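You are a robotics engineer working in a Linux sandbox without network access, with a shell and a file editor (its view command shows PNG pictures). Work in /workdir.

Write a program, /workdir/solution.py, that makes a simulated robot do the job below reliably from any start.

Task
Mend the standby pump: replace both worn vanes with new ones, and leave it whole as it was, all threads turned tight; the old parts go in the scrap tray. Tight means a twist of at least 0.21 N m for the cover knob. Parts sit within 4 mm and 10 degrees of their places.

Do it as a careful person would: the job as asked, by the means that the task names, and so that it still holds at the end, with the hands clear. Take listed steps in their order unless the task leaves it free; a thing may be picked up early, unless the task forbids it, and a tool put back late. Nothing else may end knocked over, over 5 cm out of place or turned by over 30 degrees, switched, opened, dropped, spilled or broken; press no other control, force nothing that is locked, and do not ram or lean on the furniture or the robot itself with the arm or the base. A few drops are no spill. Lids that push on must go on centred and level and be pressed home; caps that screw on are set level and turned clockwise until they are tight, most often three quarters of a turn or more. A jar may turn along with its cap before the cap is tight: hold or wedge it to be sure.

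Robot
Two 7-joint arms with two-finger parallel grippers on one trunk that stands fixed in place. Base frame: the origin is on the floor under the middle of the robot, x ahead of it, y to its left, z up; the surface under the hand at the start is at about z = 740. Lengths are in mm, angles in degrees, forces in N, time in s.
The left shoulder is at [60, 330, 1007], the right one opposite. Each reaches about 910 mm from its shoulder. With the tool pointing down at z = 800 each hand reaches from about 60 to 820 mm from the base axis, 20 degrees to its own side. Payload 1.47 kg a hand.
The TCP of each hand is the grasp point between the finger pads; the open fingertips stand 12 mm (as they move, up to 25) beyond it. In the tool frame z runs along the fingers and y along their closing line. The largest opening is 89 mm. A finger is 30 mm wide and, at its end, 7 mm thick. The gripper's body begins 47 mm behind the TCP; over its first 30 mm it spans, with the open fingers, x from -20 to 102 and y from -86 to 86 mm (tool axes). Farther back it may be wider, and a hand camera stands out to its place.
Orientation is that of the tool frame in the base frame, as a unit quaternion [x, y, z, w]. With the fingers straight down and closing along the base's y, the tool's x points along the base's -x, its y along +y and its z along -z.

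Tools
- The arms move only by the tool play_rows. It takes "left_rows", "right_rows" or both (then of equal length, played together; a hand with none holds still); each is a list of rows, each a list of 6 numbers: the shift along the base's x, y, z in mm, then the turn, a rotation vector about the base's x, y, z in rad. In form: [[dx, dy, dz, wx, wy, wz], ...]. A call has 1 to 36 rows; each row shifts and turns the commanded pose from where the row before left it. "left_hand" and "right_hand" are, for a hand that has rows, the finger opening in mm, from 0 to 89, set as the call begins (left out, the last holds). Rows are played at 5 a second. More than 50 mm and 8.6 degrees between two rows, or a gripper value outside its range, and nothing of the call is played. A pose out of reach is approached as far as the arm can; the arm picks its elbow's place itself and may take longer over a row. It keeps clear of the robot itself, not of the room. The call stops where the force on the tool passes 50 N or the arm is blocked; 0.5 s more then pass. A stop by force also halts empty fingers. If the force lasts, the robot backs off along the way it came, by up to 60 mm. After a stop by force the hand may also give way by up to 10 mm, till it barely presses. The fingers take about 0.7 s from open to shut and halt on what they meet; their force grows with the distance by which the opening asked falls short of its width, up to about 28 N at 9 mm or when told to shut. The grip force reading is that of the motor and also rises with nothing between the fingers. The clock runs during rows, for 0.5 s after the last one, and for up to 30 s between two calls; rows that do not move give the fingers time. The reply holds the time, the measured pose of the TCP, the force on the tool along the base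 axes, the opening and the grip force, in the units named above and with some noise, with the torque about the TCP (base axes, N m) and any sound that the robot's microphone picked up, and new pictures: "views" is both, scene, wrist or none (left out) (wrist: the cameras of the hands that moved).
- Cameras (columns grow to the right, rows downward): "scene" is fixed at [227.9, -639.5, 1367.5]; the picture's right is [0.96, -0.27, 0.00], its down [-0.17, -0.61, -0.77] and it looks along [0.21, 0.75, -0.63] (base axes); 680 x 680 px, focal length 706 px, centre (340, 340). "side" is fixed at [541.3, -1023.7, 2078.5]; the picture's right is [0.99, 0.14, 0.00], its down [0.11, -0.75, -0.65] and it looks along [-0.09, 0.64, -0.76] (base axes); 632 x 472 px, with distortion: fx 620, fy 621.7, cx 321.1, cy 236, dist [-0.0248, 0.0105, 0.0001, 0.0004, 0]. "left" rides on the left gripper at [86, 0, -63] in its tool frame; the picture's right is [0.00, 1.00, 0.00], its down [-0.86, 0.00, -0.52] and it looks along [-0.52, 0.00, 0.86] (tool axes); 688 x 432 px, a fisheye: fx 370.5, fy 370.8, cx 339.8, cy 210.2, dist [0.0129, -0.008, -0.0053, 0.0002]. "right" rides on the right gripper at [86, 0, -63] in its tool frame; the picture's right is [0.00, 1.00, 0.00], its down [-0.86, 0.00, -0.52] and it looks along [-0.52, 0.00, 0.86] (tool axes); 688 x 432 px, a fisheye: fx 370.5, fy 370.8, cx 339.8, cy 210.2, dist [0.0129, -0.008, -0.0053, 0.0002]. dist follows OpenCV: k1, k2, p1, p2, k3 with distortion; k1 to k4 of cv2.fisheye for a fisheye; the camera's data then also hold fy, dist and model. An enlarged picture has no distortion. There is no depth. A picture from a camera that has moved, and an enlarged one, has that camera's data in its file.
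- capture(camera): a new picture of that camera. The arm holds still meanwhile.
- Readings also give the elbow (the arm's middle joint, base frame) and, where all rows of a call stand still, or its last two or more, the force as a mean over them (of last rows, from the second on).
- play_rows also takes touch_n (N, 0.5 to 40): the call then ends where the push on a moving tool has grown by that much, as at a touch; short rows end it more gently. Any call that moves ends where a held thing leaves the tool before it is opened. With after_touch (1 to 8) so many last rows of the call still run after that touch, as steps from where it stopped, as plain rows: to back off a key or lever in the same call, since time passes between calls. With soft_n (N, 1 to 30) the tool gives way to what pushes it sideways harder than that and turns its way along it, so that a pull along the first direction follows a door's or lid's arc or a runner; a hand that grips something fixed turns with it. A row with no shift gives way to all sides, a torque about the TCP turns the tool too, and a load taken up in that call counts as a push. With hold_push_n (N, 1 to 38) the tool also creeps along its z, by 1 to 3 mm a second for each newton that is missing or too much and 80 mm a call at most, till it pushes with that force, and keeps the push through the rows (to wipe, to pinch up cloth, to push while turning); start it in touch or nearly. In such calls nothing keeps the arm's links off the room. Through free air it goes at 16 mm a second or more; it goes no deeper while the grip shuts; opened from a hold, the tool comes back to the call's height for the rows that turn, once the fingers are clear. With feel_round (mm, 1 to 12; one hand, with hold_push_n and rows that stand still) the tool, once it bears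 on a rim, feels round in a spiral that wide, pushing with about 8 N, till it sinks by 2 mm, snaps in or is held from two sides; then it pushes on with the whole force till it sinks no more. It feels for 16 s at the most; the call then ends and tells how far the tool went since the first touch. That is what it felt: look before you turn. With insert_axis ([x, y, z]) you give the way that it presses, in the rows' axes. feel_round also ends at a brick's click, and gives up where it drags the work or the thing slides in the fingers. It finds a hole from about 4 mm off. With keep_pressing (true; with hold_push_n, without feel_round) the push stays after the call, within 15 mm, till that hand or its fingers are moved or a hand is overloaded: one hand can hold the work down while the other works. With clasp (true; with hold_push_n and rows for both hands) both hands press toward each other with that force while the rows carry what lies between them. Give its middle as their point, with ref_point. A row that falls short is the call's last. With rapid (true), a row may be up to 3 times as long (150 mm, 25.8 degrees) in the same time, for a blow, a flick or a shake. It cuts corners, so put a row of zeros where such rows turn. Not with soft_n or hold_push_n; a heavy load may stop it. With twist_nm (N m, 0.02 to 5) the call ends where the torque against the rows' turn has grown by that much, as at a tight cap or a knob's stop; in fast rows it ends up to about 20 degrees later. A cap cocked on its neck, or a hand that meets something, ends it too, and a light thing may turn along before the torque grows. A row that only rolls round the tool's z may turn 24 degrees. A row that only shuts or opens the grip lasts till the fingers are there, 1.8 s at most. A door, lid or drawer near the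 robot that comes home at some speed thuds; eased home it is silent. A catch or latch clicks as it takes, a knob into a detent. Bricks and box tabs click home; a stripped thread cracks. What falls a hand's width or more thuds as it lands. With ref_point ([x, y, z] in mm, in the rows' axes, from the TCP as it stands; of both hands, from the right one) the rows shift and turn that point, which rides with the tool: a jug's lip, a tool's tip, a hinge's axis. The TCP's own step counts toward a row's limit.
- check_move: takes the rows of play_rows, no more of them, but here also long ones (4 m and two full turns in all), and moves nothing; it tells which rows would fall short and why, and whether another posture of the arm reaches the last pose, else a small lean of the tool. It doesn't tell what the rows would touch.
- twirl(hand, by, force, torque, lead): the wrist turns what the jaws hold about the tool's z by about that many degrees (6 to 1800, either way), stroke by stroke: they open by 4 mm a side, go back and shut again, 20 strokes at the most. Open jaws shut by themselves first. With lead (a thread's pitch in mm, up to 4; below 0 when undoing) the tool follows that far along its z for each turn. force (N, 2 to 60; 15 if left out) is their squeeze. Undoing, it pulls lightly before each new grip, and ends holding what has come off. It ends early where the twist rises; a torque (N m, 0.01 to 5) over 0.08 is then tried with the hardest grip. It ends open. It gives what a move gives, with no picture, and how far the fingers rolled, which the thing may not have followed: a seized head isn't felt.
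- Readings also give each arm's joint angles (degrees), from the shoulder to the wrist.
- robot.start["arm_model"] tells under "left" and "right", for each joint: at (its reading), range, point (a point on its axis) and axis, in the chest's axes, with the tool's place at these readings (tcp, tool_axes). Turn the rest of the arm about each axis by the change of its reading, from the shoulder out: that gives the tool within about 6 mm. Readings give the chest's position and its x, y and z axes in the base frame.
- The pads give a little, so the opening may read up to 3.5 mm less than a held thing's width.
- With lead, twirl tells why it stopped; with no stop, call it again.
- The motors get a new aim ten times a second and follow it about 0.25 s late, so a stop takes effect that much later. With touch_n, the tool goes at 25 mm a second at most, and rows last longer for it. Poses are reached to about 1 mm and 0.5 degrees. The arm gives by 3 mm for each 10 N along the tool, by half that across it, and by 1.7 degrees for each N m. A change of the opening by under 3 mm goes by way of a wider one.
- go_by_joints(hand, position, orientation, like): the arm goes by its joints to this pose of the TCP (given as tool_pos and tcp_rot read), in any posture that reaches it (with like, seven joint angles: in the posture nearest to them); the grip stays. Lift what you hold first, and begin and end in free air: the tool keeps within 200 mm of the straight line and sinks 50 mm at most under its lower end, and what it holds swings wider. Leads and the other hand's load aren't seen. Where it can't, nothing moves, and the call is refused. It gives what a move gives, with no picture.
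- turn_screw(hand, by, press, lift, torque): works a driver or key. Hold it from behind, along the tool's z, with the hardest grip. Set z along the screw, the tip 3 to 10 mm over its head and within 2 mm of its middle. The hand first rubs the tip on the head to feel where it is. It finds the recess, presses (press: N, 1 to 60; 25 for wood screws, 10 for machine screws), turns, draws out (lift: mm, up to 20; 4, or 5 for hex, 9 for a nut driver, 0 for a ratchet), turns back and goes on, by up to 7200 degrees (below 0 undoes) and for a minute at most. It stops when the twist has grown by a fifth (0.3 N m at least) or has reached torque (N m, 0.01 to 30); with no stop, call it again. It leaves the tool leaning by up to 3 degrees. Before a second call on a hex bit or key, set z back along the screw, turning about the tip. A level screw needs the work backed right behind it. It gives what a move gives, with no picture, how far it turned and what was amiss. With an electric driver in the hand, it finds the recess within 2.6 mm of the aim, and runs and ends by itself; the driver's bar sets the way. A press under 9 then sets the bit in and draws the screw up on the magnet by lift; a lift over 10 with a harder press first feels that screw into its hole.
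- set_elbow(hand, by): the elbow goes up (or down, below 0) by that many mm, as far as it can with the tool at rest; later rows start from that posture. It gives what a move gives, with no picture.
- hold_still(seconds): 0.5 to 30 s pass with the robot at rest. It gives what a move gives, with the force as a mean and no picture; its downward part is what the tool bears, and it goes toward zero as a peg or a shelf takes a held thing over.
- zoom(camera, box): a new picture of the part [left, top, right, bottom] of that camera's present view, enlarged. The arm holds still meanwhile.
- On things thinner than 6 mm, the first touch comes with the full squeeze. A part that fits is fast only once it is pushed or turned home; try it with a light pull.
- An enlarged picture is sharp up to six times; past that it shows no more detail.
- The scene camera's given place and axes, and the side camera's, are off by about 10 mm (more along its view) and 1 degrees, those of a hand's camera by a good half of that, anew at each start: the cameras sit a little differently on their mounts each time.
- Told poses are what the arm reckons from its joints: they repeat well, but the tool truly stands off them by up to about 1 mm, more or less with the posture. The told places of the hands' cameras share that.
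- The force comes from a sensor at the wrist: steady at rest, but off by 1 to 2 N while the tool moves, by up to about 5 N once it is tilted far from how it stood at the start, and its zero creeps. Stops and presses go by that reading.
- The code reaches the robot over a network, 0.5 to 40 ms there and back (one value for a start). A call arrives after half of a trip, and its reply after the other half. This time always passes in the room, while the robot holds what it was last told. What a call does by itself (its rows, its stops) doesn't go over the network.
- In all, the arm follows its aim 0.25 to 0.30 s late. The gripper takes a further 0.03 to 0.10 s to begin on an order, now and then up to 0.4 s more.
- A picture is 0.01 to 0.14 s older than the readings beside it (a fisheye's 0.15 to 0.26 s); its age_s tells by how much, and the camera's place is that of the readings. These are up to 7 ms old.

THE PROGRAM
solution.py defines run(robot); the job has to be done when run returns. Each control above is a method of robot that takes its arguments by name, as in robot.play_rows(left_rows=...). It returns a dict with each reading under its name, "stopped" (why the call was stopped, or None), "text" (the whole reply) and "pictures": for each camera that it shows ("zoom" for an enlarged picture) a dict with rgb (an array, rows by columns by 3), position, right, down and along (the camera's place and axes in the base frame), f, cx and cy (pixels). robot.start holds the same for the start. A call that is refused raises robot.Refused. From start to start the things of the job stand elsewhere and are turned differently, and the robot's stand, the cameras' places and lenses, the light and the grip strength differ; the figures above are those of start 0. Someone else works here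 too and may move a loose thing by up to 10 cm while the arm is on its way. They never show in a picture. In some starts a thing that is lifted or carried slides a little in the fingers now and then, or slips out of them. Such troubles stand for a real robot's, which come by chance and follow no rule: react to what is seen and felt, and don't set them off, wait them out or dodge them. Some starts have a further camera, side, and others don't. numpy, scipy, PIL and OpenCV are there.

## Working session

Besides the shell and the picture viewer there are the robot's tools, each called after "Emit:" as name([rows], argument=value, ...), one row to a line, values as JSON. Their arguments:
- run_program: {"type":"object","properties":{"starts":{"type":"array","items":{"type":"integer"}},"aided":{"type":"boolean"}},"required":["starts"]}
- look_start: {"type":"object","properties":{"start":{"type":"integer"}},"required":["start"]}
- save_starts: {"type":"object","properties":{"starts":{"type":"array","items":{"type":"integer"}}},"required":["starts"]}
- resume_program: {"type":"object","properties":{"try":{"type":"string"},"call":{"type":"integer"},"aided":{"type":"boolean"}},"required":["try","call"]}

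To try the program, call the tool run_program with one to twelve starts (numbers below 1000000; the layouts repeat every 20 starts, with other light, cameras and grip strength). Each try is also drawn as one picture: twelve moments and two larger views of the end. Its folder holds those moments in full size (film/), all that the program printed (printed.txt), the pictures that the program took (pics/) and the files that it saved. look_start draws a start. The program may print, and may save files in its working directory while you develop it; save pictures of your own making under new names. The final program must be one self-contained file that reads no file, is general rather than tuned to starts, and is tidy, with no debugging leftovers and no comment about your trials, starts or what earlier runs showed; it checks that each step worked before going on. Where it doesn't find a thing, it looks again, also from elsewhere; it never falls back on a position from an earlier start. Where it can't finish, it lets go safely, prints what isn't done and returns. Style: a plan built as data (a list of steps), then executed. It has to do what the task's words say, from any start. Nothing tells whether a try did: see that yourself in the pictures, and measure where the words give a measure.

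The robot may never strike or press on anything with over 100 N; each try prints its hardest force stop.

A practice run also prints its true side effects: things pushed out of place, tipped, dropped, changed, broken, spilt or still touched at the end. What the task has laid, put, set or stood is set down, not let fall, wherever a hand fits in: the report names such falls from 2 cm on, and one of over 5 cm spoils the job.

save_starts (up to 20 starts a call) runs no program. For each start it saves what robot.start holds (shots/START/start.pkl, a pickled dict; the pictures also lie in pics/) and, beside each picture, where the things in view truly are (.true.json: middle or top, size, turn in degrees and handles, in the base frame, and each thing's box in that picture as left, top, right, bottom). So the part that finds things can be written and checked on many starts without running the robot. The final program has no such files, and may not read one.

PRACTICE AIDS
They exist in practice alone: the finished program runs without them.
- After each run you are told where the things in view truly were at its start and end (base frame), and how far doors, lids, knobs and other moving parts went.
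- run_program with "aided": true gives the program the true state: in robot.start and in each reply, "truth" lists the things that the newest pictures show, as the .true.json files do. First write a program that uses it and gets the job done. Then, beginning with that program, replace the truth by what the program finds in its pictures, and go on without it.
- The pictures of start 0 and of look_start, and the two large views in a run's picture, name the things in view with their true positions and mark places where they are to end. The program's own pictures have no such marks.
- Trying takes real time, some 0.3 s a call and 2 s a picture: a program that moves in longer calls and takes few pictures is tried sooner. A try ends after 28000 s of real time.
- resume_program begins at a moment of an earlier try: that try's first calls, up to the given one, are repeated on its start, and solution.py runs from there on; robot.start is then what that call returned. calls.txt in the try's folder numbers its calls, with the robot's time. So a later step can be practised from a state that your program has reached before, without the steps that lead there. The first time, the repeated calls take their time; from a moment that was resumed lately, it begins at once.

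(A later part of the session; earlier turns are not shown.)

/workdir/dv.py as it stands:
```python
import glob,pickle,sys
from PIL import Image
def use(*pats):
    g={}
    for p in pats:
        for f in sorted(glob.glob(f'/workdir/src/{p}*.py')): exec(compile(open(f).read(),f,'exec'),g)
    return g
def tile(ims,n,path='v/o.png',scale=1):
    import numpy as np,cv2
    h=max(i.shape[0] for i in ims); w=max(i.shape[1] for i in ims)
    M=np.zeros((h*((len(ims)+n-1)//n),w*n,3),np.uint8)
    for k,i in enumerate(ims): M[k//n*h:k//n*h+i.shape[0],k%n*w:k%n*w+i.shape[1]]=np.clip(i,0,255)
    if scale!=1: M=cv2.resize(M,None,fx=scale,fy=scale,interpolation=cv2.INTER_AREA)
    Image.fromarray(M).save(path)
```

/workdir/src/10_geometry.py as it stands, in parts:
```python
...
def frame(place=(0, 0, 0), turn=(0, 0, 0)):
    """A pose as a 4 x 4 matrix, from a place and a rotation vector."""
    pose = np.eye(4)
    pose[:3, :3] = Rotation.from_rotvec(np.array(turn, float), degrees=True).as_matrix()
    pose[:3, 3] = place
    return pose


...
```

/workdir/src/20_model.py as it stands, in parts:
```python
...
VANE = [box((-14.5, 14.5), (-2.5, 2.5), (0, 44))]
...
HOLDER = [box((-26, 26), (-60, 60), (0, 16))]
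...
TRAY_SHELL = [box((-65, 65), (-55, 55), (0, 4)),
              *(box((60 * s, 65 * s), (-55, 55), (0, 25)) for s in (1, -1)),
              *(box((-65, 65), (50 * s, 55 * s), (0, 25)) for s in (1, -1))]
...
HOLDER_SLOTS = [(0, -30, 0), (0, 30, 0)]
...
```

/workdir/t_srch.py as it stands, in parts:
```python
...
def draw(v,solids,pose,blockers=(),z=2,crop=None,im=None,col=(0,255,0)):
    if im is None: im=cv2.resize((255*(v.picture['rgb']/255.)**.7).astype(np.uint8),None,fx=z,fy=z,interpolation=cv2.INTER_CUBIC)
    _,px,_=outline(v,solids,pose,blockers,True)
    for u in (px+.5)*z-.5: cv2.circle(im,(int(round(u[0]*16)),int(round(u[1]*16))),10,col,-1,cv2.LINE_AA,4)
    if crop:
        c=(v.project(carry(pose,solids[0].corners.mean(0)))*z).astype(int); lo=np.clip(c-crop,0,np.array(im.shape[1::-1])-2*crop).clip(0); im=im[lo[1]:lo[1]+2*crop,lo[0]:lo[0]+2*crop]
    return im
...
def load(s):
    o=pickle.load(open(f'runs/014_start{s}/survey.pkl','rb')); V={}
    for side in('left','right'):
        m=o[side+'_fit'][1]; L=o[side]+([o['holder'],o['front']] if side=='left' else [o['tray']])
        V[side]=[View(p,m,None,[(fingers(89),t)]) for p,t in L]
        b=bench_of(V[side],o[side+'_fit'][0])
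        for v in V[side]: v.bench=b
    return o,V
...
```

```bash
cd /workdir && cat aided.py aided_lib.py util.py; ls runs; cat shots/0/pics/*scene.true.json | head -120
```

```text
import numpy as np, pickle
from scipy.spatial.transform import Rotation as R
np.set_printoptions(precision=1, suppress=True, linewidth=200)
DOWN = R.from_quat([0, 1, 0, 0])
def rz(a): return R.from_euler('z', a, degrees=True)
def unit(a): return np.array([np.cos(np.radians(a)), np.sin(np.radians(a)), 0])
class Lost(Exception): pass
class Hand:
    def __init__(s, robot, side, shared):
        s.r, s.side, s.sh = robot, side, shared; s.sg = 1 if side == 'left' else -1
    def g(s, k): return s.sh['st'][s.side + '_' + k]
    pos = property(lambda s: np.array(s.g('tool_pos')))
    rot = property(lambda s: R.from_quat(s.g('tcp_rot')))
    def split(s):
        q = (s.rot * DOWN.inv()).as_quat(); y = np.degrees(2 * np.arctan2(q[2], q[3]))
        y += 360 * round((s.sg * (s.g('joint angles')[6] + 148) - y) / 360)
        return y, (rz(-y) * s.rot * DOWN.inv()).as_rotvec(degrees=True)
    def log(s, tag):
        st = s.sh['st']; y, sw = s.split()
        print(f"{tag:8s} t {st['time']} {s.side[0]} {s.pos} yaw {y:.1f} {sw[:2]} F {s.g('ft_force')} op {s.g('opening')} j7 {s.g('joint angles')[6]}", ('STOP ' + st['stopped'][:110]) if st['stopped'] else '')
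        for l in st['text'].split('\n'):
            if not l.startswith(('time', 'left_', 'right_', 'chest', 'left joints', 'right joints', 'stopped', 'strokes')): print('     >>', l)
    def play(s, rows, op=None, tag='', **kw):
        if op is not None: kw[s.side + '_hand'] = op
        s.sh['st'] = s.r.play_rows(**{s.side + '_rows': [list(map(float, r)) for r in rows]}, **kw); s.log(tag)
        return s.sh['st']
    def go(s, pos, yaw=None, swing=(0, 0, 0), step=35, still=0, tag='go', **kw):
        y0, s0 = s.split(); yaw = y0 if yaw is None else yaw; swing = np.array(swing, float); d = np.array(pos) - s.pos
        n = int(max(1, np.ceil(np.linalg.norm(d) / step), np.ceil((abs(yaw - y0) + np.linalg.norm(swing - s0)) / 8.2)))
        rs = [rz(y0 + (yaw - y0) * t) * R.from_rotvec(s0 + (swing - s0) * t, degrees=True) for t in np.linspace(0, 1, n + 1)]
        rows = [[*(d / n), *(b * a.inv()).as_rotvec()] for a, b in zip(rs, rs[1:])] + [[0] * 6] * still
        for i in range(0, len(rows), 36):
            st = s.play(rows[i:i + 36], tag=tag, **kw)
            if st['stopped']: break
        return st
    def fine(s, pos, yaw, swing=(0, 0, 0), **kw):
        s.go(pos, yaw, swing, still=1, **kw)
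        for i in range(2): s.go(pos, yaw, swing, still=1, tag='fine')
    def rel(s, d, n, **kw): return s.play([[*(np.array(d) / n), 0, 0, 0]] * n, tag='rel', **kw)
    def grip(s, op): return s.play([[0] * 6] * 4, op=op, tag='grip')
    def call(s, name, **kw):
        s.sh['st'] = getattr(s.r, name)(hand=s.side, **kw); s.log(name); return s.sh['st']

def run(robot):
    sh = {'st': robot.start}; L = Hand(robot, 'left', sh); Rr = Hand(robot, 'right', sh)
    shots = []; T = {}
    def snap(tag, cam='left', box=None):
        r = robot.capture(camera=cam) if box is None else robot.zoom(camera=cam, box=box)
        p = dict(list(r['pictures'].values())[0]); p.update(tag=tag, cam=cam, truth=r.get('truth'), st={k: v for k, v in sh['st'].items() if k not in ('pictures', 'truth', 'text')})
        shots.append(p); return [t for t in r['truth'] if 'centre' in t]
    def near(tr, name, p):
        c = [t for t in tr if name in t['name']]
        return min(c, key=lambda t: np.linalg.norm(np.array(t['centre']) - p))
    def held(tag, name):
        t = near(snap(tag), name, L.pos); y, _ = L.split()
        off = L.rot.inv().apply(np.array(t['centre']) - L.pos)
        print('   HELD', tag, name, 'in tool', off, 'yaw', round(t['yaw'] - y) % 360, 'tilt', t['tilt'], t['foot_top_z'])
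        if np.linalg.norm(off) > 70: raise Lost(tag)
        return t
    def job():
        tr = [t for t in robot.start['truth'] if 'centre' in t]
        P = np.array(near(tr, 'pump cover', 0)['centre']) * [1, 1, 0]; Z = np.array([0, 0, 1.])
        Rr.go([330, -420, 1120], -30)
        L.go(L.pos * [1, 1, 0] + 1050 * Z)
        for i, (y, r, z, tl) in enumerate(((0, 50, 930, 0), (45, 60, 1010, 0), (90, 40, 930, 0), (135, 10, 930, 20), (180, 50, 930, 0), (225, 40, 1010, 0), (270, 40, 930, 0), (200, 110, 950, -20))):
            L.go(P + r * unit(y) + z * Z, y, (0, tl, 0), still=2); snap(f'cal{i}')
        parks = [P + [-120, 150, 0], P + [-120, 250, 0]]
        for k, sy in enumerate((82, -82)):
            K = P + [0, sy, 0]
            L.go(K + 930 * Z, 90, op=48); L.fine(K + 880 * Z, 90); L.rel([0, 0, -26], 8, touch_n=5)
            for i in range(6):
                r = L.call('twirl', by=-720 if i < 3 else -180, lead=-1.25)
                if r['stopped']: break
                L.go(K + L.pos[2] * Z, 90)
            L.rel([0, 0, 35], 8, touch_n=8); held(f'knob{k}_off', 'knob')
            L.go(K + 930 * Z); L.go(parks[k] + 930 * Z, 150); L.go(parks[k] + 815 * Z, 150, still=2); held(f'knob{k}_park', 'knob')
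            L.rel([0, 0, -36], 12, touch_n=3); L.grip(55); L.go(parks[k] + 930 * Z, 150)
        L.go(P + 930 * Z, 180, op=50); L.fine(P + 885 * Z, 180); snap('cover_hover'); L.rel([0, 0, -29], 8, touch_n=5); L.grip(0); held('cover_grip', 'cover')
        L.rel([0, 0, 50], 14, touch_n=15); held('cover_off', 'pump cover')
        CP = P + [110, 230, 0]
        L.go(P + 935 * Z); L.go(CP + 935 * Z, 180); L.go(CP + 830 * Z, 180, still=2); held('cover_park', 'pump cover')
        L.rel([0, 0, -36], 12, touch_n=5); L.grip(60); L.go(CP + 930 * Z, 180)
        for y in (180, 90):
            L.go(P + 45 * unit(y) + 900 * Z, y, op=89, still=2); tr = snap(f'rotor{y}'); snap(f'rotorz{y}', box=[215, 0, 465, 250])
        vs = [t for t in tr if 'vane' in t['name'] and t['centre'][2] > 780]
        for t in vs: print('   VANE', t['name'], np.array(t['centre']) - P, t['yaw'])
        worn = [t for t in vs if 'worn' in t['name']]; C = P + [0, -5, 0]
        slots = []
        for k, t in enumerate(worn):
            phi = (t['yaw'] + 25) % 360 - 25; rr = (np.array(t['centre']) - C) @ unit(phi); flip = phi > 300
            assert rr > 0
            gp = C + 43 * unit(phi); gy = phi - 180 * flip; slots.append((gp, gy, (43 - rr) * (-1 if flip else 1)))
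            L.go(gp + 910 * Z, gy, op=18); L.fine(gp + 850 * Z, gy); snap(f'worn{k}_hover'); L.rel([0, 0, -28], 8, touch_n=4); L.grip(0)
            L.rel([0, 0, 55], 14, touch_n=12); held(f'worn{k}_off', 'worn')
            L.go(gp + 910 * Z); tray = near(snap('scene', 'scene'), 'tray', 0); TP = np.array(tray['centre']) * [1, 1, 0]
            L.go(TP + 910 * Z, 100, still=2); held(f'worn{k}_tray', 'worn'); tray = near(snap('scene', 'scene'), 'tray', 0); print('   TRAY', TP, tray['centre'])
            TP = np.array(tray['centre']) * [1, 1, 0] + (k - .5) * 40 * unit(tray['yaw'])
            L.go(TP + 815 * Z, 100, (20, 0, 0)); L.rel([0, 0, -36], 12, touch_n=3); L.grip(25); L.go(TP + 910 * Z, 100, still=2); snap(f'worn{k}_laid')
        for k, (gp, gy, off) in enumerate(slots):
            V = P + [-10, 190 + 60 * k, 0]
            L.go(V + [-50, 0, 910], 180, op=89); L.go(V + [-50, 0, 860], 180, still=2); snap(f'holder{k}')
            g = V + off * unit(180)
            L.fine(g + 820 * Z, 180, op=18); snap(f'new{k}_hover'); L.rel([0, 0, -31], 8, touch_n=4); L.grip(0); L.rel([0, 0, 30], 8, touch_n=12); held(f'new{k}_off', 'carbon')
            snap(f'new{k}_offz', box=[260, 130, 420, 330])
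            L.go(g + 910 * Z); L.go(gp + 910 * Z, gy); L.fine(gp + 875 * Z, gy); t = held(f'new{k}_over', 'carbon'); snap(f'new{k}_overz', box=[260, 130, 420, 330])
            L.rel([0, 0, -60], 20, touch_n=4); held(f'new{k}_in', 'carbon')
            if L.pos[2] > 828: raise Lost('vane blocked')
            L.grip(18); L.go(gp + 910 * Z, gy)
        L.go(P + 45 * unit(180) + 900 * Z, 180, op=89, still=2); tr = snap('rotor_done')
        L.go(CP + [-50, 0, 910], 180, still=2); c = near(snap('cover_look'), 'pump cover', 0); print('   PARKED', CP, c['centre'], c['yaw'])
        g = np.array(c['centre']) * [1, 1, 0]; gy = 270 + c['yaw']
        L.fine(g + 840 * Z, gy, op=50); snap('cover_hover2'); L.rel([0, 0, -34], 8, touch_n=4); L.grip(0); L.go(g + 935 * Z, still=2); held('cover_up', 'pump cover')
        L.go(P + 935 * Z, 180); L.fine(P + 905 * Z, 180); t = held('cover_over', 'pump cover')
        L.rel([0, 0, -54], 20, touch_n=4)
        if L.pos[2] > 865:
            L.play([[0] * 6] * 5, tag='feel', hold_push_n=8, feel_round=4); L.rel([0, 0, 851 - L.pos[2]], 12, touch_n=6)
        held('cover_on', 'pump cover')
        if L.pos[2] > 865: raise Lost('cover blocked')
        L.grip(50); L.go(P + 930 * Z, 180)
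        for k, sy in enumerate((82, -82)):
            K = P + [0, sy, 0]
            L.go(parks[k] + 930 * Z, 150, op=89); L.go(parks[k] + 50 * unit(150) + 880 * Z, 150, still=2); c = near(snap(f'knob{k}_look'), 'knob', parks[k] + 760 * Z); print('   PARKED', parks[k], c['centre'], c['tilt'])
            g = np.array(c['centre']) * [1, 1, 0]
            L.fine(g + 825 * Z, 150, op=50); snap(f'knob{k}_hover'); L.rel([0, 0, -32], 8, touch_n=4); L.grip(0); L.go(g + 930 * Z, still=2); held(f'knob{k}_up', 'knob')
            L.go(K + 930 * Z, 180); L.fine(K + 892 * Z, 180); held(f'knob{k}_over', 'knob'); L.rel([0, 0, -40], 16, touch_n=4); held(f'knob{k}_on', 'knob')
            if L.pos[2] > 870: raise Lost('knob blocked')
            for i in range(6):
                r = L.call('twirl', by=720, lead=1.25, torque=0.3)
                if r['stopped']: break
                L.go(K + L.pos[2] * Z, 180)
            L.go(K + 930 * Z, 180)
        L.go(P + 50 * unit(180) + 950 * Z, 180, op=89, still=2); snap('end')
    try: job()
    except Lost as e:
        print('LOST', e); robot.hold_still(seconds=2)
        for t in snap('lost', 'scene') + snap('lost'): print('   T', t['name'], t['centre'], t['yaw'], t['tilt'])
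    finally: pickle.dump(shots, open('shots.pkl', 'wb'))
import numpy as np, pickle
from scipy.spatial.transform import Rotation as R
np.set_printoptions(precision=1, suppress=True, linewidth=200)
DOWN = R.from_quat([0, 1, 0, 0])
def rz(a): return R.from_euler('z', a, degrees=True)
def unit(a): return np.array([np.cos(np.radians(a)), np.sin(np.radians(a)), 0])
class Lost(Exception): pass
class Hand:
    def __init__(s, robot, side, shared):
        s.r, s.side, s.sh = robot, side, shared; s.sg = 1 if side == 'left' else -1
    def g(s, k): return s.sh['st'][s.side + '_' + k]
    pos = property(lambda s: np.array(s.g('tool_pos')))
    rot = property(lambda s: R.from_quat(s.g('tcp_rot')))
    def split(s):
        q = (s.rot * DOWN.inv()).as_quat(); y = np.degrees(2 * np.arctan2(q[2], q[3]))
        y += 360 * round((s.sg * (s.g('joint angles')[6] + 148) - y) / 360)
        return y, (rz(-y) * s.rot * DOWN.inv()).as_rotvec(degrees=True)
    def log(s, tag):
        st = s.sh['st']; y, sw = s.split()
        print(f"{tag:8s} t {st['time']} {s.side[0]} {s.pos} yaw {y:.1f} {sw[:2]} F {s.g('ft_force')} op {s.g('opening')} j7 {s.g('joint angles')[6]}", ('STOP ' + st['stopped'][:110]) if st['stopped'] else '')
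        for l in st['text'].split('\n'):
            if not l.startswith(('time', 'left_', 'right_', 'chest', 'left joints', 'right joints', 'stopped', 'strokes')): print('     >>', l)
    def play(s, rows, op=None, tag='', **kw):
        if op is not None: kw[s.side + '_hand'] = op
        s.sh['st'] = s.r.play_rows(**{s.side + '_rows': [list(map(float, r)) for r in rows]}, **kw); s.log(tag)
        return s.sh['st']
    def go(s, pos, yaw=None, swing=(0, 0, 0), step=35, still=0, tag='go', **kw):
        y0, s0 = s.split(); yaw = y0 if yaw is None else yaw; swing = np.array(swing, float); d = np.array(pos) - s.pos
        n = int(max(1, np.ceil(np.linalg.norm(d) / step), np.ceil((abs(yaw - y0) + np.linalg.norm(swing - s0)) / 8.2)))
        rs = [rz(y0 + (yaw - y0) * t) * R.from_rotvec(s0 + (swing - s0) * t, degrees=True) for t in np.linspace(0, 1, n + 1)]
        rows = [[*(d / n), *(b * a.inv()).as_rotvec()] for a, b in zip(rs, rs[1:])] + [[0] * 6] * still
        for i in range(0, len(rows), 36):
            st = s.play(rows[i:i + 36], tag=tag, **kw)
            if st['stopped']: break
        return st
    def fine(s, pos, yaw, swing=(0, 0, 0), **kw):
        s.go(pos, yaw, swing, still=1, **kw)
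        for i in range(2): s.go(pos, yaw, swing, still=1, tag='fine')
    def rel(s, d, n, **kw): return s.play([[*(np.array(d) / n), 0, 0, 0]] * n, tag='rel', **kw)
    def grip(s, op): return s.play([[0] * 6] * 4, op=op, tag='grip')
    def call(s, name, **kw):
        s.sh['st'] = getattr(s.r, name)(hand=s.side, **kw); s.log(name); return s.sh['st']

import numpy as np, cv2, json, pickle
from PIL import Image
def load(path):
    p = json.load(open(path.replace('.png', '.json'))); p['rgb'] = np.array(Image.open(path).convert('RGB')); return p
def project(p, X):
    A = np.array([p['right'], p['down'], p['along']])
    c = (np.asarray(X, float) - p['position']) @ A.T
    x, y = c[..., 0] / c[..., 2], c[..., 1] / c[..., 2]
    r = np.hypot(x, y) + 1e-12
    k = p.get('dist')
    if p.get('model') == 'fisheye':
        t = np.arctan2(r * np.abs(c[..., 2]), c[..., 2]); s = t * (1 + k[0] * t**2 + k[1] * t**4 + k[2] * t**6 + k[3] * t**8) / r
    elif k: s = 1 + k[0] * r**2 + k[1] * r**4
    else: s = 1
    return np.stack([p['f'] * x * s + p['cx'], p.get('fy', p['f']) * y * s + p['cy']], -1)
def ortho(p, z, x0, x1, y0, y1, res):
    xs = np.arange(x1, x0, -res); ys = np.arange(y1, y0, -res)
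    X = np.stack(np.broadcast_arrays(xs[:, None], ys[None, :], z), -1)
    uv = project(p, X).astype(np.float32)
    return cv2.remap(p['rgb'], uv[..., 0], uv[..., 1], cv2.INTER_LINEAR)
def grid(im, x1, y1, res, step=10):
    im = im.copy(); H, W = im.shape[:2]
    for x in range(int(x1) // step * step, int(x1 - H * res), -step):
        r = int(round((x1 - x) / res)); im[min(r, H - 1), ::3] = 255; cv2.putText(im, str(x), (0, r - 2), 0, .4, (255, 255, 0))
    for y in range(int(y1) // step * step, int(y1 - W * res), -step):
        c = int(round((y1 - y) / res)); im[::3, min(c, W - 1)] = 255; cv2.putText(im, str(y), (c + 2, 12), 0, .4, (255, 255, 0))
    return im
002_start0
003_start0
004_start0
005_start0
006_start0
007_start0
008_start0
009_start0
010_start1
010_start6
011_start1
011_start2
011_start21
011_start3
011_start4
011_start5
011_start6
011_start7
012_start0
013_start0
014_start11
014_start12
014_start14
014_start19
014_start2
014_start3
014_start4
014_start5
014_start6
014_start7
{"time_s": 0.0, "things": [{"name": "pump cover", "centre": [420.0, 10.0, 821.0], "size": [192.0, 106.0, 62.0], "yaw": -90.0, "tilt": 0, "foot_top_z": [790.0, 852.0], "box": [297, 295, 383, 400]}, {"name": "carbon vane", "centre": [410.0, 260.0, 762.0], "size": [29.0, 5.0, 44.0], "yaw": 0.0, "tilt": 0, "foot_top_z": [740.0, 784.0], "box": [279, 248, 298, 269]}, {"name": "carbon vane", "centre": [410.0, 200.0, 762.0], "size": [29.0, 5.0, 44.0], "yaw": 0.0, "tilt": 0, "foot_top_z": [740.0, 784.0], "box": [287, 269, 308, 291]}, {"name": "cover knob", "centre": [420.0, 92.0, 824.0], "size": [32.0, 31.0, 44.0], "yaw": -90.0, "tilt": 0, "foot_top_z": [802.0, 846.0], "handles": [[420.0, 92.0, 840.0]], "box": [310, 269, 334, 306]}, {"name": "cover knob", "centre": [420.0, -72.0, 824.0], "size":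 [32.0, 31.0, 44.0], "yaw": -90.0, "tilt": 0, "foot_top_z": [802.0, 846.0], "handles": [[420.0, -72.0, 840.0]], "box": [345, 346, 374, 390]}, {"name": "scrap tray", "top": [296.0, -188.0, 744.0], "size": [120.0, 100.0], "yaw": -91.0}, {"name": "scrap tray", "centre": [296.0, -188.0, 752.0], "size": [130.0, 110.0, 25.0], "yaw": -91.0, "tilt": 0, "foot_top_z": [740.0, 765.0], "box": [219, 451, 343, 581]}, {"name": "leaflet", "centre": [734.0, -35.0, 873.0], "size": [420.0, 193.0, 265.0], "yaw": -90.0, "tilt": 0, "foot_top_z": [740.0, 1005.0], "box": [447, 100, 680, 488]}, {"name": "loupe", "centre": [390.0, -425.0, 749.0], "size": [40.0, 40.0, 19.0], "yaw": -90.0, "tilt": 0, "foot_top_z": [740.0, 759.0]}, {"name": "tin", "centre": [300.0, -420.0, 749.0], "size": [43.0, 43.0, 19.0], "yaw": -115.0, "tilt": 0, "foot_top_z": [740.0, 759.0]}]}
```

View /workdir/start0/pics/000_scene.png

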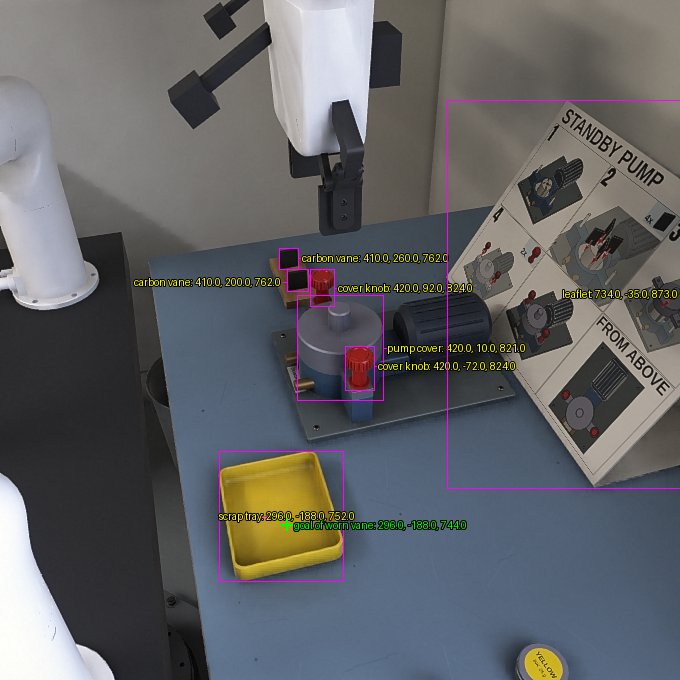

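```bash
cd /workdir && cat > t1.py <<'EOF'
from t_srch import *
ims=[]
for s in [2,5,12]:
    o,V=load(s); tr=[t for t in o['truth'] if t['name']=='scrap tray' and 'centre' in t][0]; P0=[t for t in o['truth'] if t['name']=='pump cover'][0]['centre']
    print(tr, [t for t in o['truth'] if 'vane' in t['name']])
    H=frame((P0[0]-10,P0[1]+220,740)); T=frame((*tr['centre'][:2],740),(0,0,tr['yaw']))
    v=V['left'][6]; im=draw(v,HOLDER,H,z=3); 
    for p in HOLDER_SLOTS: draw(v,VANE,H@frame(p),[(HOLDER,H)],z=3,im=im,col=(255,0,0))
    ims.append(draw(v,HOLDER,H,z=3,crop=300,im=im))
    ims.append(draw(V['right'][6],TRAY_SHELL,T,z=2,crop=300))
tile(ims,3,scale=.9)
EOF
python3 t1.py
```

```text
{'name': 'scrap tray', 'centre': [469.0, -253.0, 752.0], 'size': [130.0, 110.0, 25.0], 'yaw': -88.0, 'tilt': 0, 'foot_top_z': [740.0, 765.0]} [{'name': 'carbon vane', 'centre': [410.0, 260.0, 762.0], 'size': [29.0, 5.0, 44.0], 'yaw': 0.0, 'tilt': 0, 'foot_top_z': [740.0, 784.0]}, {'name': 'carbon vane', 'centre': [410.0, 200.0, 762.0], 'size': [29.0, 5.0, 44.0], 'yaw': 0.0, 'tilt': 0, 'foot_top_z': [740.0, 784.0]}]
{'name': 'scrap tray', 'centre': [478.0, -217.0, 752.0], 'size': [130.0, 110.0, 25.0], 'yaw': -121.0, 'tilt': 0, 'foot_top_z': [740.0, 765.0]} [{'name': 'carbon vane', 'centre': [410.0, 260.0, 762.0], 'size': [29.0, 5.0, 44.0], 'yaw': 0.0, 'tilt': 0, 'foot_top_z': [740.0, 784.0]}, {'name': 'carbon vane', 'centre': [410.0, 200.0, 762.0], 'size': [29.0, 5.0, 44.0], 'yaw': 0.0, 'tilt': 0, 'foot_top_z': [740.0, 784.0]}]
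{'name': 'scrap tray', 'centre': [435.0, -71.0, 752.0], 'size': [130.0, 110.0, 25.0], 'yaw': 2.0, 'tilt': 0, 'foot_top_z': [740.0, 765.0]} [{'name': 'carbon vane', 'centre': [460.0, 360.0, 762.0], 'size': [29.0, 5.0, 44.0], 'yaw': 0.0, 'tilt': 0, 'foot_top_z': [740.0, 784.0]}, {'name': 'carbon vane', 'centre': [460.0, 300.0, 762.0], 'size': [29.0, 5.0, 44.0], 'yaw': 0.0, 'tilt': 0, 'foot_top_z': [740.0, 784.0]}]
```

View /workdir/v/o.png

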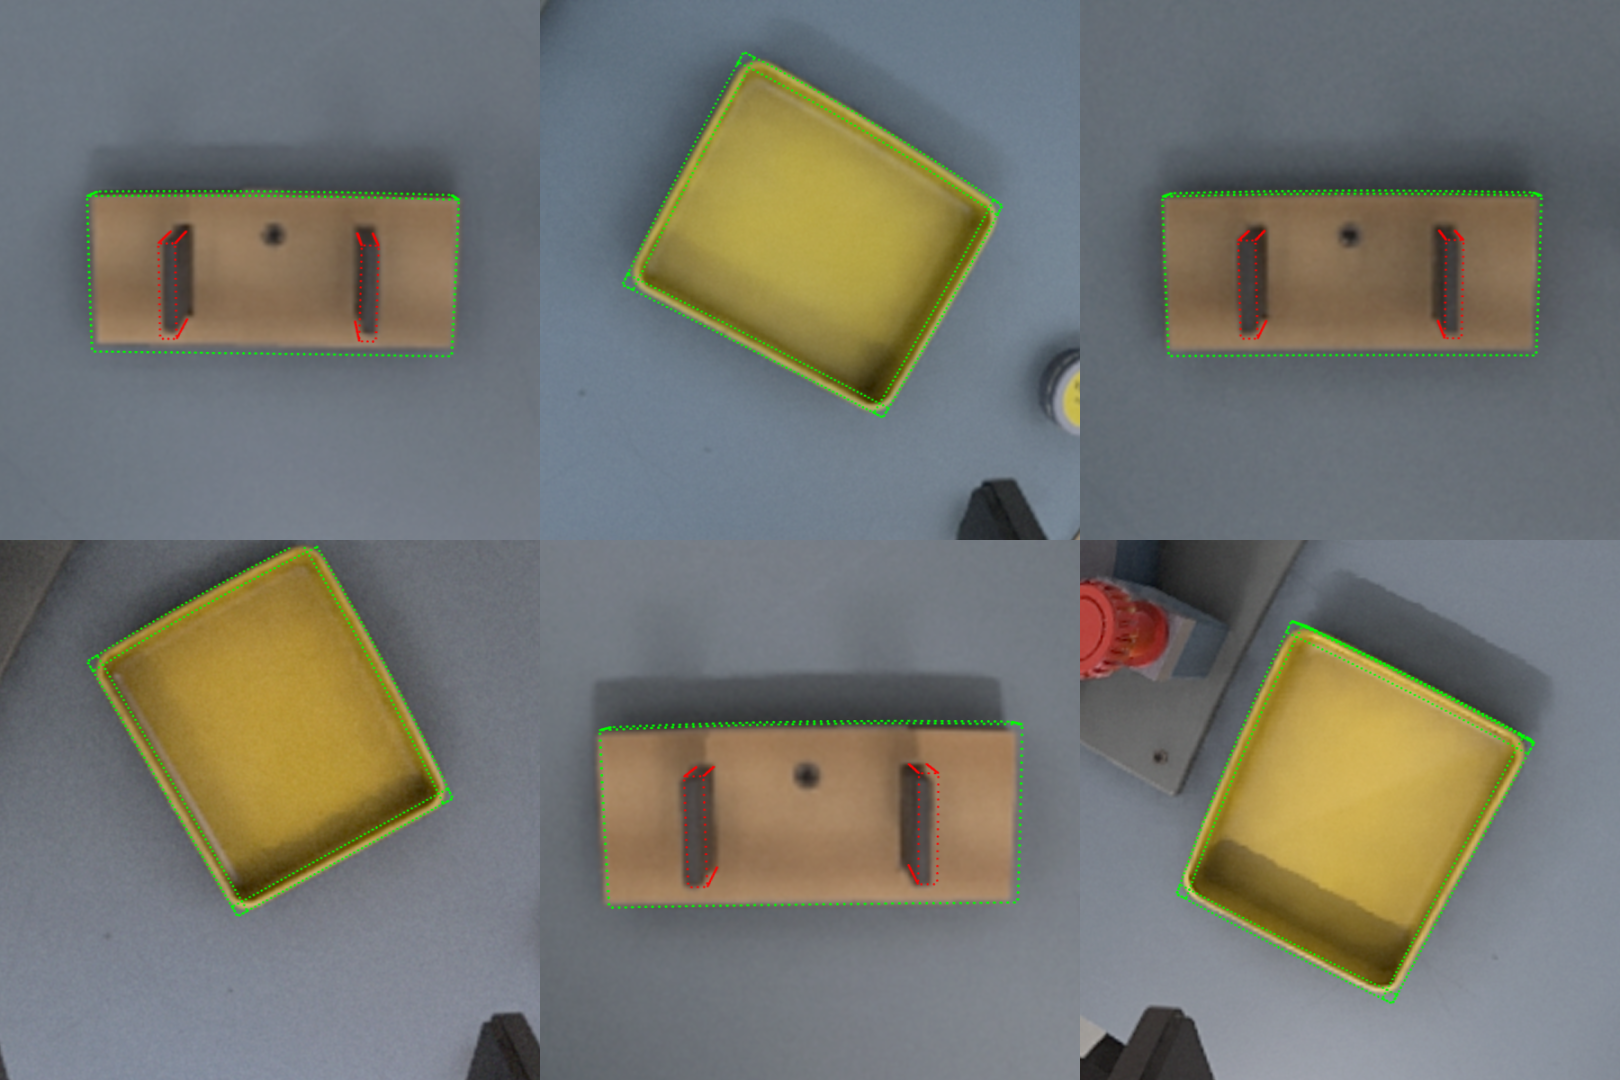

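```bash
cd /workdir && ls runs/010_start1 runs/011_start2; for d in runs/010_start* runs/011_start*; do echo == $d; grep -n -E "LOST|left the tool" $d/printed.txt | cut -c1-220; grep -c . $d/printed.txt; done; grep -h -A14 LOST runs/011_start*/printed.txt | grep -v -E "leaflet|tin|loupe" | cut -c1-150 | head -70
```

```text
runs/010_start1:
calls.txt
film
film.png
pics
printed.txt
shots.pkl
solution.py

runs/011_start2:
calls.txt
film
film.png
pics
printed.txt
solution.py
== runs/010_start1
141:go       t 537.1 l [390.1  34.7 910.3] yaw 135.0 [-0.   0.1] F [-0.1, 0.2, 1.7] op 0.0 j7 -2.5 STOP stopped in row 7 (left hand): the held thing left the tool; the commanded pose is now the measured one
147:LOST new1_over
175
== runs/010_start6
69:go       t 435.0 l [488.6 149.3 935.3] yaw 180.6 [0.  0.5] F [0.8, 1.5, -0.5] op 0.0 j7 22.1 STOP stopped in row 3 (left hand): the held thing left the tool; the commanded pose is now the measured one
72:LOST cover_park
96
== runs/011_start1
12
== runs/011_start2
10
== runs/011_start21
12
== runs/011_start3
12
== runs/011_start4
12
== runs/011_start5
2:live t 18.6 [ 33.6 -66.3  97.3] 0.0 0 op 0.0 stopped in row 9 (left hand): the held thing left the tool; the comman
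3:carry0 t 18.6 [ 33.6 -66.3  97.3] 0.0 0 op 0.0 stopped in row 9 (left hand): the held thing left the tool; the comman
9
== runs/011_start6
12
== runs/011_start7
6:carry3 t 35.4 [ 42.5 -68.4  97.9] 0.0 0 op 0.0 stopped in row 10 (left hand): the held thing left the tool; the comma
12
```

```bash
cd /workdir && grep -h VANE runs/010_start*/printed.txt; grep -h -E "twirl|>>" runs/010_start6/printed.txt | cut -c1-260 | head -24; cat > t1.py <<'EOF'
from t_srch import *
ims=[]
for s in (1,6):
    S=pickle.load(open(f'runs/010_start{s}/shots.pkl','rb')); print([p['tag'] for p in S])
    for p in S:
        if p['tag'] in('rotorz180','rotorz90','worn0_hover','worn0_off','worn1_laid','new0_overz'):
            im=p['rgb']; im=im[:, 128:560] if im.shape[1]==688 else cv2.resize(im,(432,432),interpolation=cv2.INTER_AREA); ims.append(im)
tile(ims,4,scale=.9)
EOF
python3 t1.py
```

```text
   VANE carbon vane [ 17. -22. 795.] -45.0
   VANE carbon vane [-17. -22. 795.] -135.0
   VANE worn vane [ 22.  17. 795.] 45.0
   VANE worn vane [-22.  17. 795.] 135.0
twirl    t 92.0 l [470.1 192.1 856.9] yaw 269.6 [ 0.9 -0.1] F [0.2, -0.2, 0.0] op 46.7 j7 109.4 
     >> fingers rolled: -720.0
twirl    t 149.1 l [470.2 192.8 859.2] yaw 270.1 [0.6 0.4] F [0.0, 0.0, 0.2] op 46.7 j7 109.7 
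     >> fingers rolled: -720.0
twirl    t 206.1 l [470.3 192.  861.2] yaw 269.8 [-0.3 -0. ] F [0.0, -0.1, -0.2] op 46.7 j7 108.5 
     >> fingers rolled: -720.0
twirl    t 219.7 l [470.  192.4 866.7] yaw 269.9 [0.1 0.1] F [0.2, -0.1, -0.5] op 31.3 j7 108.8 STOP it has come off its thread and is still held
     >> fingers rolled: -180.0
twirl    t 293.8 l [470.2  28.3 857.2] yaw 270.5 [ 0.2 -0.3] F [0.2, 0.0, -0.3] op 46.1 j7 115.4 
     >> fingers rolled: -720.0
twirl    t 351.6 l [470.3  27.8 860.7] yaw 270.1 [-0.2  0.1] F [0.0, 0.0, -0.3] op 46.1 j7 115.4 
     >> fingers rolled: -720.0
twirl    t 406.8 l [470.6  28.4 867.9] yaw 269.7 [-0.4  0.2] F [0.3, -0.3, -0.6] op 31.3 j7 116.1 STOP it has come off its thread and is still held
     >> fingers rolled: -720.0
['cal0', 'cal1', 'cal2', 'cal3', 'cal4', 'cal5', 'cal6', 'cal7', 'knob0_off', 'knob0_park', 'knob1_off', 'knob1_park', 'cover_hover', 'cover_grip', 'cover_off', 'cover_park', 'rotor180', 'rotorz180', 'rotor90', 'rotorz90', 'worn0_hover', 'worn0_off', 'scene', 'worn0_tray', 'scene', 'worn0_laid', 'worn1_hover', 'worn1_off', 'scene', 'worn1_tray', 'scene', 'worn1_laid', 'holder0', 'new0_hover', 'new0_off', 'new0_offz', 'new0_over', 'new0_overz', 'new0_in', 'holder1', 'new1_hover', 'new1_off', 'new1_offz', 'new1_over', 'lost', 'lost']
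['cal0', 'cal1', 'cal2', 'cal3', 'cal4', 'cal5', 'cal6', 'cal7', 'knob0_off', 'knob0_park', 'knob1_off', 'knob1_park', 'cover_hover', 'cover_grip', 'cover_off', 'cover_park', 'lost', 'lost']
```

View /workdir/v/o.png

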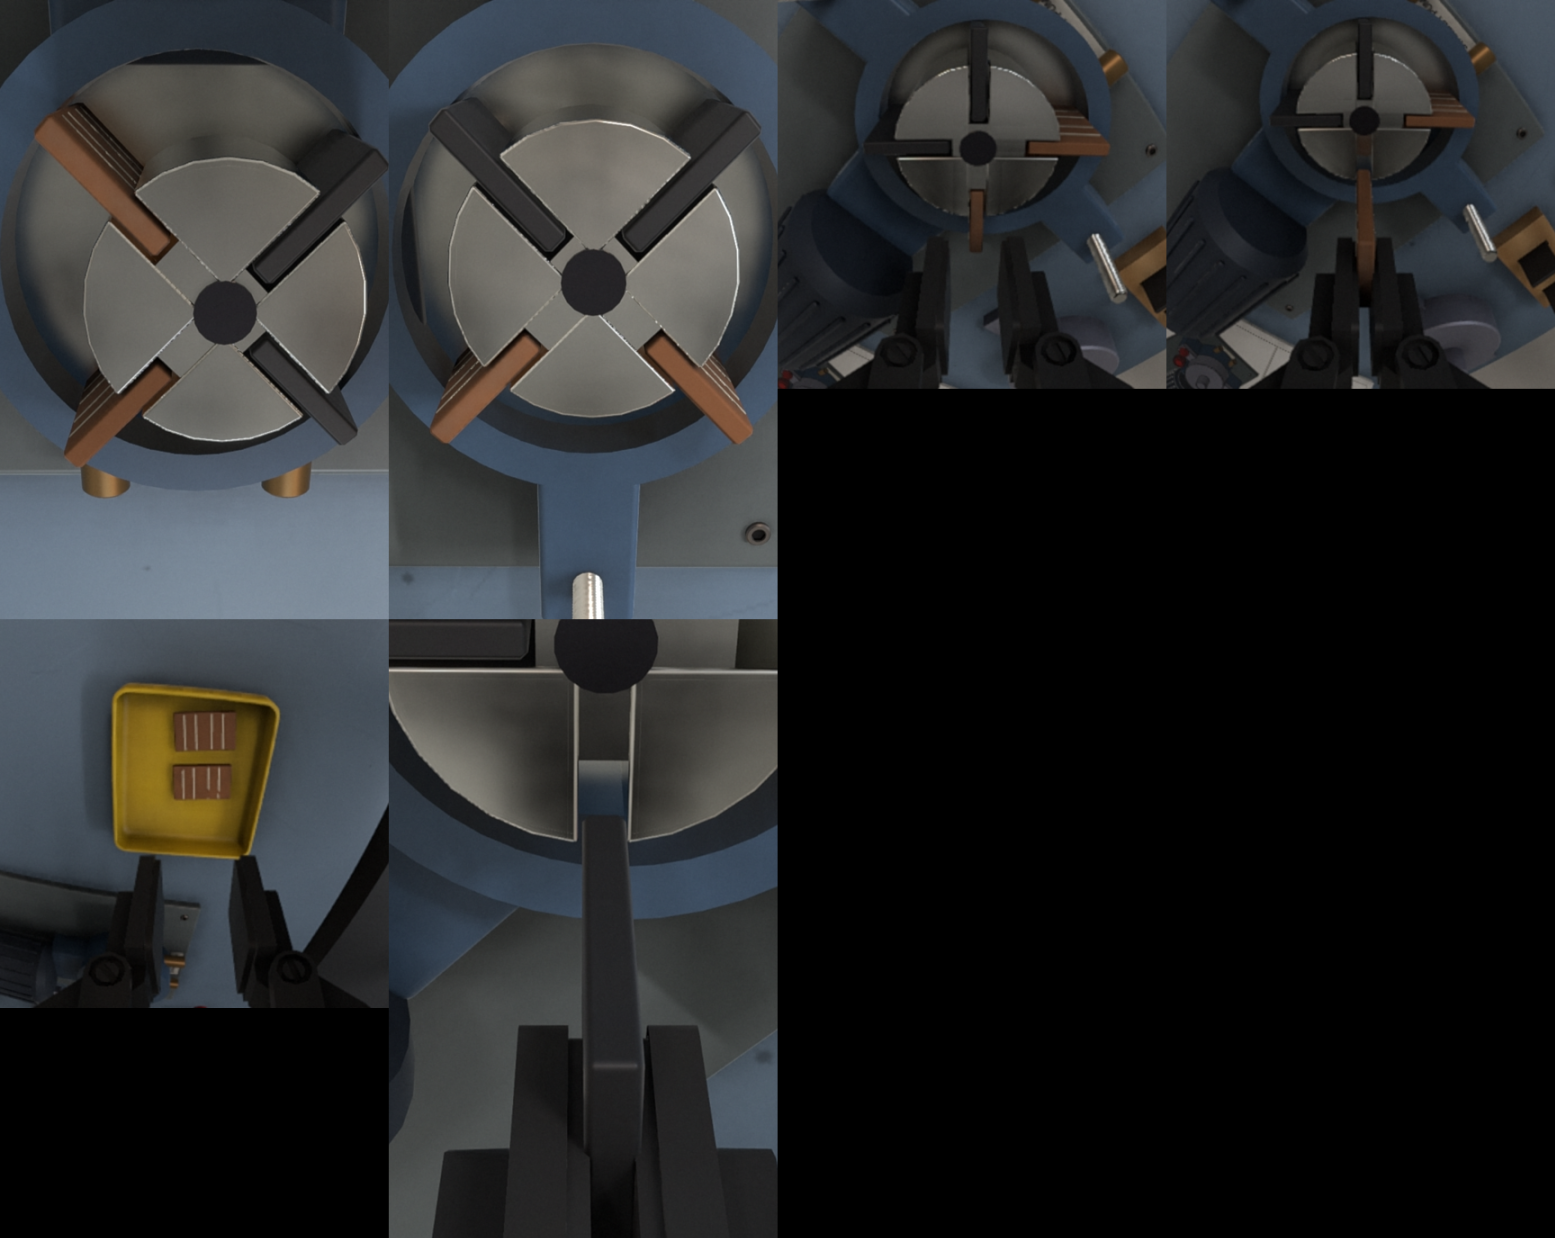

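```bash
cd /workdir
cat > t1.py <<'EOF'
from t_srch import *
S=pickle.load(open(f'runs/010_start1/shots.pkl','rb'))
D={p['tag']:p for p in S}
def tone(p,box,b):
    x0,y0,x1,y1=box; c=np.median(p['rgb'][y0:y1,x0:x1].reshape(-1,3),0); r,g_,bl=np.log((c+2)/(b+2)); return c,np.array([r-g_,bl-g_,g_])
p=D['worn1_laid']; b=np.median(p['rgb'][100:200,150:220].reshape(-1,3),0); print(b)
print('worn flat',tone(p,(128+196,107,128+258,143),b)); print('tray',tone(p,(128+140,110,128+180,220),b))
p=D['rotorz180']; s=p['rgb'].shape[0]/389; print(p['rgb'].shape)
def bx(x,y,r=4): return [int(v*s) for v in(x-r,y-r,x+r,y+r)]
for n,(x,y) in dict(bench=(200,380),worntop=(110,125),wornside=(110,95),black=(320,135),rotor=(225,130),rim=(200,10)).items():
    print(n,tone(p,bx(x,y),b))
p=D['worn0_off']
for y in(190,210,230,250): print(tone(p,(128+217,y,128+223,y+8),b))
print([ (k,v) for k,v in D['rotorz180'].items() if k not in('rgb','truth','st')])
print([ (k,v) for k,v in D['rotor180'].items() if k not in('rgb','truth','st')])
print(D['rotor180']['truth'])
EOF
python3 t1.py
```

```text
[76. 87. 98.]
worn flat (array([89., 57., 38.]), array([ 0.57, -0.51, -0.41]))
tray (array([139., 110.,  27.]), array([ 0.36, -1.47,  0.23]))
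(688, 688, 3)
bench (array([124., 139., 153.]), array([ 0.02, -0.02,  0.46]))
worntop (array([98., 96., 90.]), array([ 0.15, -0.18,  0.1 ]))
wornside (array([116.,  80.,  58.]), array([ 0.5 , -0.43, -0.08]))
black (array([56., 65., 78.]), array([-0.01,  0.06, -0.28]))
rotor (array([102., 100.,  94.]), array([ 0.15, -0.18,  0.14]))
rim (array([40., 48., 57.]), array([-0.04,  0.05, -0.58]))
(array([58., 38., 25.]), array([ 0.54, -0.51, -0.8 ]))
(array([63., 41., 27.]), array([ 0.55, -0.51, -0.73]))
(array([65., 42., 27.]), array([ 0.55, -0.53, -0.7 ]))
(array([68., 43., 28.]), array([ 0.57, -0.52, -0.68]))
[('position', array([462.3,   9.2, 962.8])), ('right', array([-0., -1., -0.])), ('down', array([-0.86,  0.  ,  0.52])), ('along', array([-0.52,  0.  , -0.86])), ('f', 871.5), ('cx', 343.3), ('cy', 584.1), ('age_s', 0.241), ('tag', 'rotorz180'), ('cam', 'left')]
[('position', array([462.3,   9.2, 962.8])), ('right', array([-0., -1., -0.])), ('down', array([-0.86,  0.  ,  0.52])), ('along', array([-0.52,  0.  , -0.86])), ('f', 370.5), ('cx', 339.8), ('cy', 210.2), ('fy', 370.8), ('dist', array([ 0.01, -0.01, -0.01,  0.  ])), ('model', 'fisheye'), ('age_s', 0.231), ('tag', 'rotor180'), ('cam', 'left')]
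[{'name': 'pump cover', 'centre': [531.0, 240.0, 771.0], 'size': [192.0, 106.0, 62.0], 'yaw': -90.0, 'tilt': 0, 'foot_top_z': [740.0, 802.0]}, {'name': 'carbon vane', 'centre': [437.0, -12.0, 795.0], 'size': [29.0, 5.0, 44.0], 'yaw': -45.0, 'tilt': 0, 'foot_top_z': [773.0, 817.0]}, {'name': 'carbon vane', 'centre': [410.0, 260.0, 762.0], 'size': [29.0, 5.0, 44.0], 'yaw': 0.0, 'tilt': 0, 'foot_top_z': [740.0, 784.0]}, {'name': 'carbon vane', 'centre': [403.0, -12.0, 795.0], 'size': [29.0, 5.0, 44.0], 'yaw': -135.0, 'tilt': 0, 'foot_top_z': [773.0, 817.0]}, {'name': 'carbon vane', 'centre': [410.0, 200.0, 762.0], 'size': [29.0, 5.0, 44.0], 'yaw': 0.0, 'tilt': 0, 'foot_top_z': [740.0, 784.0]}, {'name': 'cover knob', 'centre': [300.0, 160.0, 762.0], 'size': [32.0, 31.0, 44.0], 'yaw': 150.0, 'tilt': 0, 'foot_top_z': [740.0, 784.0], 'handles': [[300.0, 160.0, 778.0]]}, {'name': 'cover knob', 'centre': [300.0, 260.0, 762.0], 'size': [32.0, 31.0, 44.0], 'yaw': -49.0, 'tilt': 0, 'foot_top_z': [740.0, 784.0], 'handles': [[300.0, 260.0, 778.0]]}, {'name': 'worn vane', 'centre': [442.0, 27.0, 795.0], 'size': [29.0, 5.0, 44.0], 'yaw': 45.0, 'tilt': 0, 'foot_top_z': [773.0, 817.0]}, {'name': 'worn vane', 'centre': [398.0, 27.0, 795.0], 'size': [29.0, 5.0, 44.0], 'yaw': 135.0, 'tilt': 0, 'foot_top_z': [773.0, 817.0]}, {'name': 'scrap tray', 'top': [388.0, -236.0, 744.0], 'size': [120.0, 100.0], 'yaw': -85.0}, {'name': 'scrap tray', 'centre': [388.0, -236.0, 752.0], 'size': [130.0, 110.0, 25.0], 'yaw': -85.0, 'tilt': 0, 'foot_top_z': [740.0, 765.0]}, {'name': 'tin', 'centre': [300.0, -420.0, 749.0], 'size': [43.0, 43.0, 19.0], 'yaw': -115.0, 'tilt': 0, 'foot_top_z': [740.0, 759.0]}, {'name': 'loupe', 'centre': [390.0, -425.0, 749.0], 'size': [40.0, 40.0, 19.0], 'yaw': -90.0, 'tilt': 0,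 'foot_top_z': [740.0, 759.0]}, {'name': 'leaflet', 'centre': [764.0, 67.0, 873.0], 'size': [420.0, 193.0, 265.0], 'yaw': -88.0, 'tilt': 0, 'foot_top_z': [740.0, 1005.0]}, {'name': 'tin', 'centre': [480.0, -415.0, 749.0], 'size': [43.0, 43.0, 19.0], 'yaw': -81.0, 'tilt': 0, 'foot_top_z': [740.0, 759.0]}]
```

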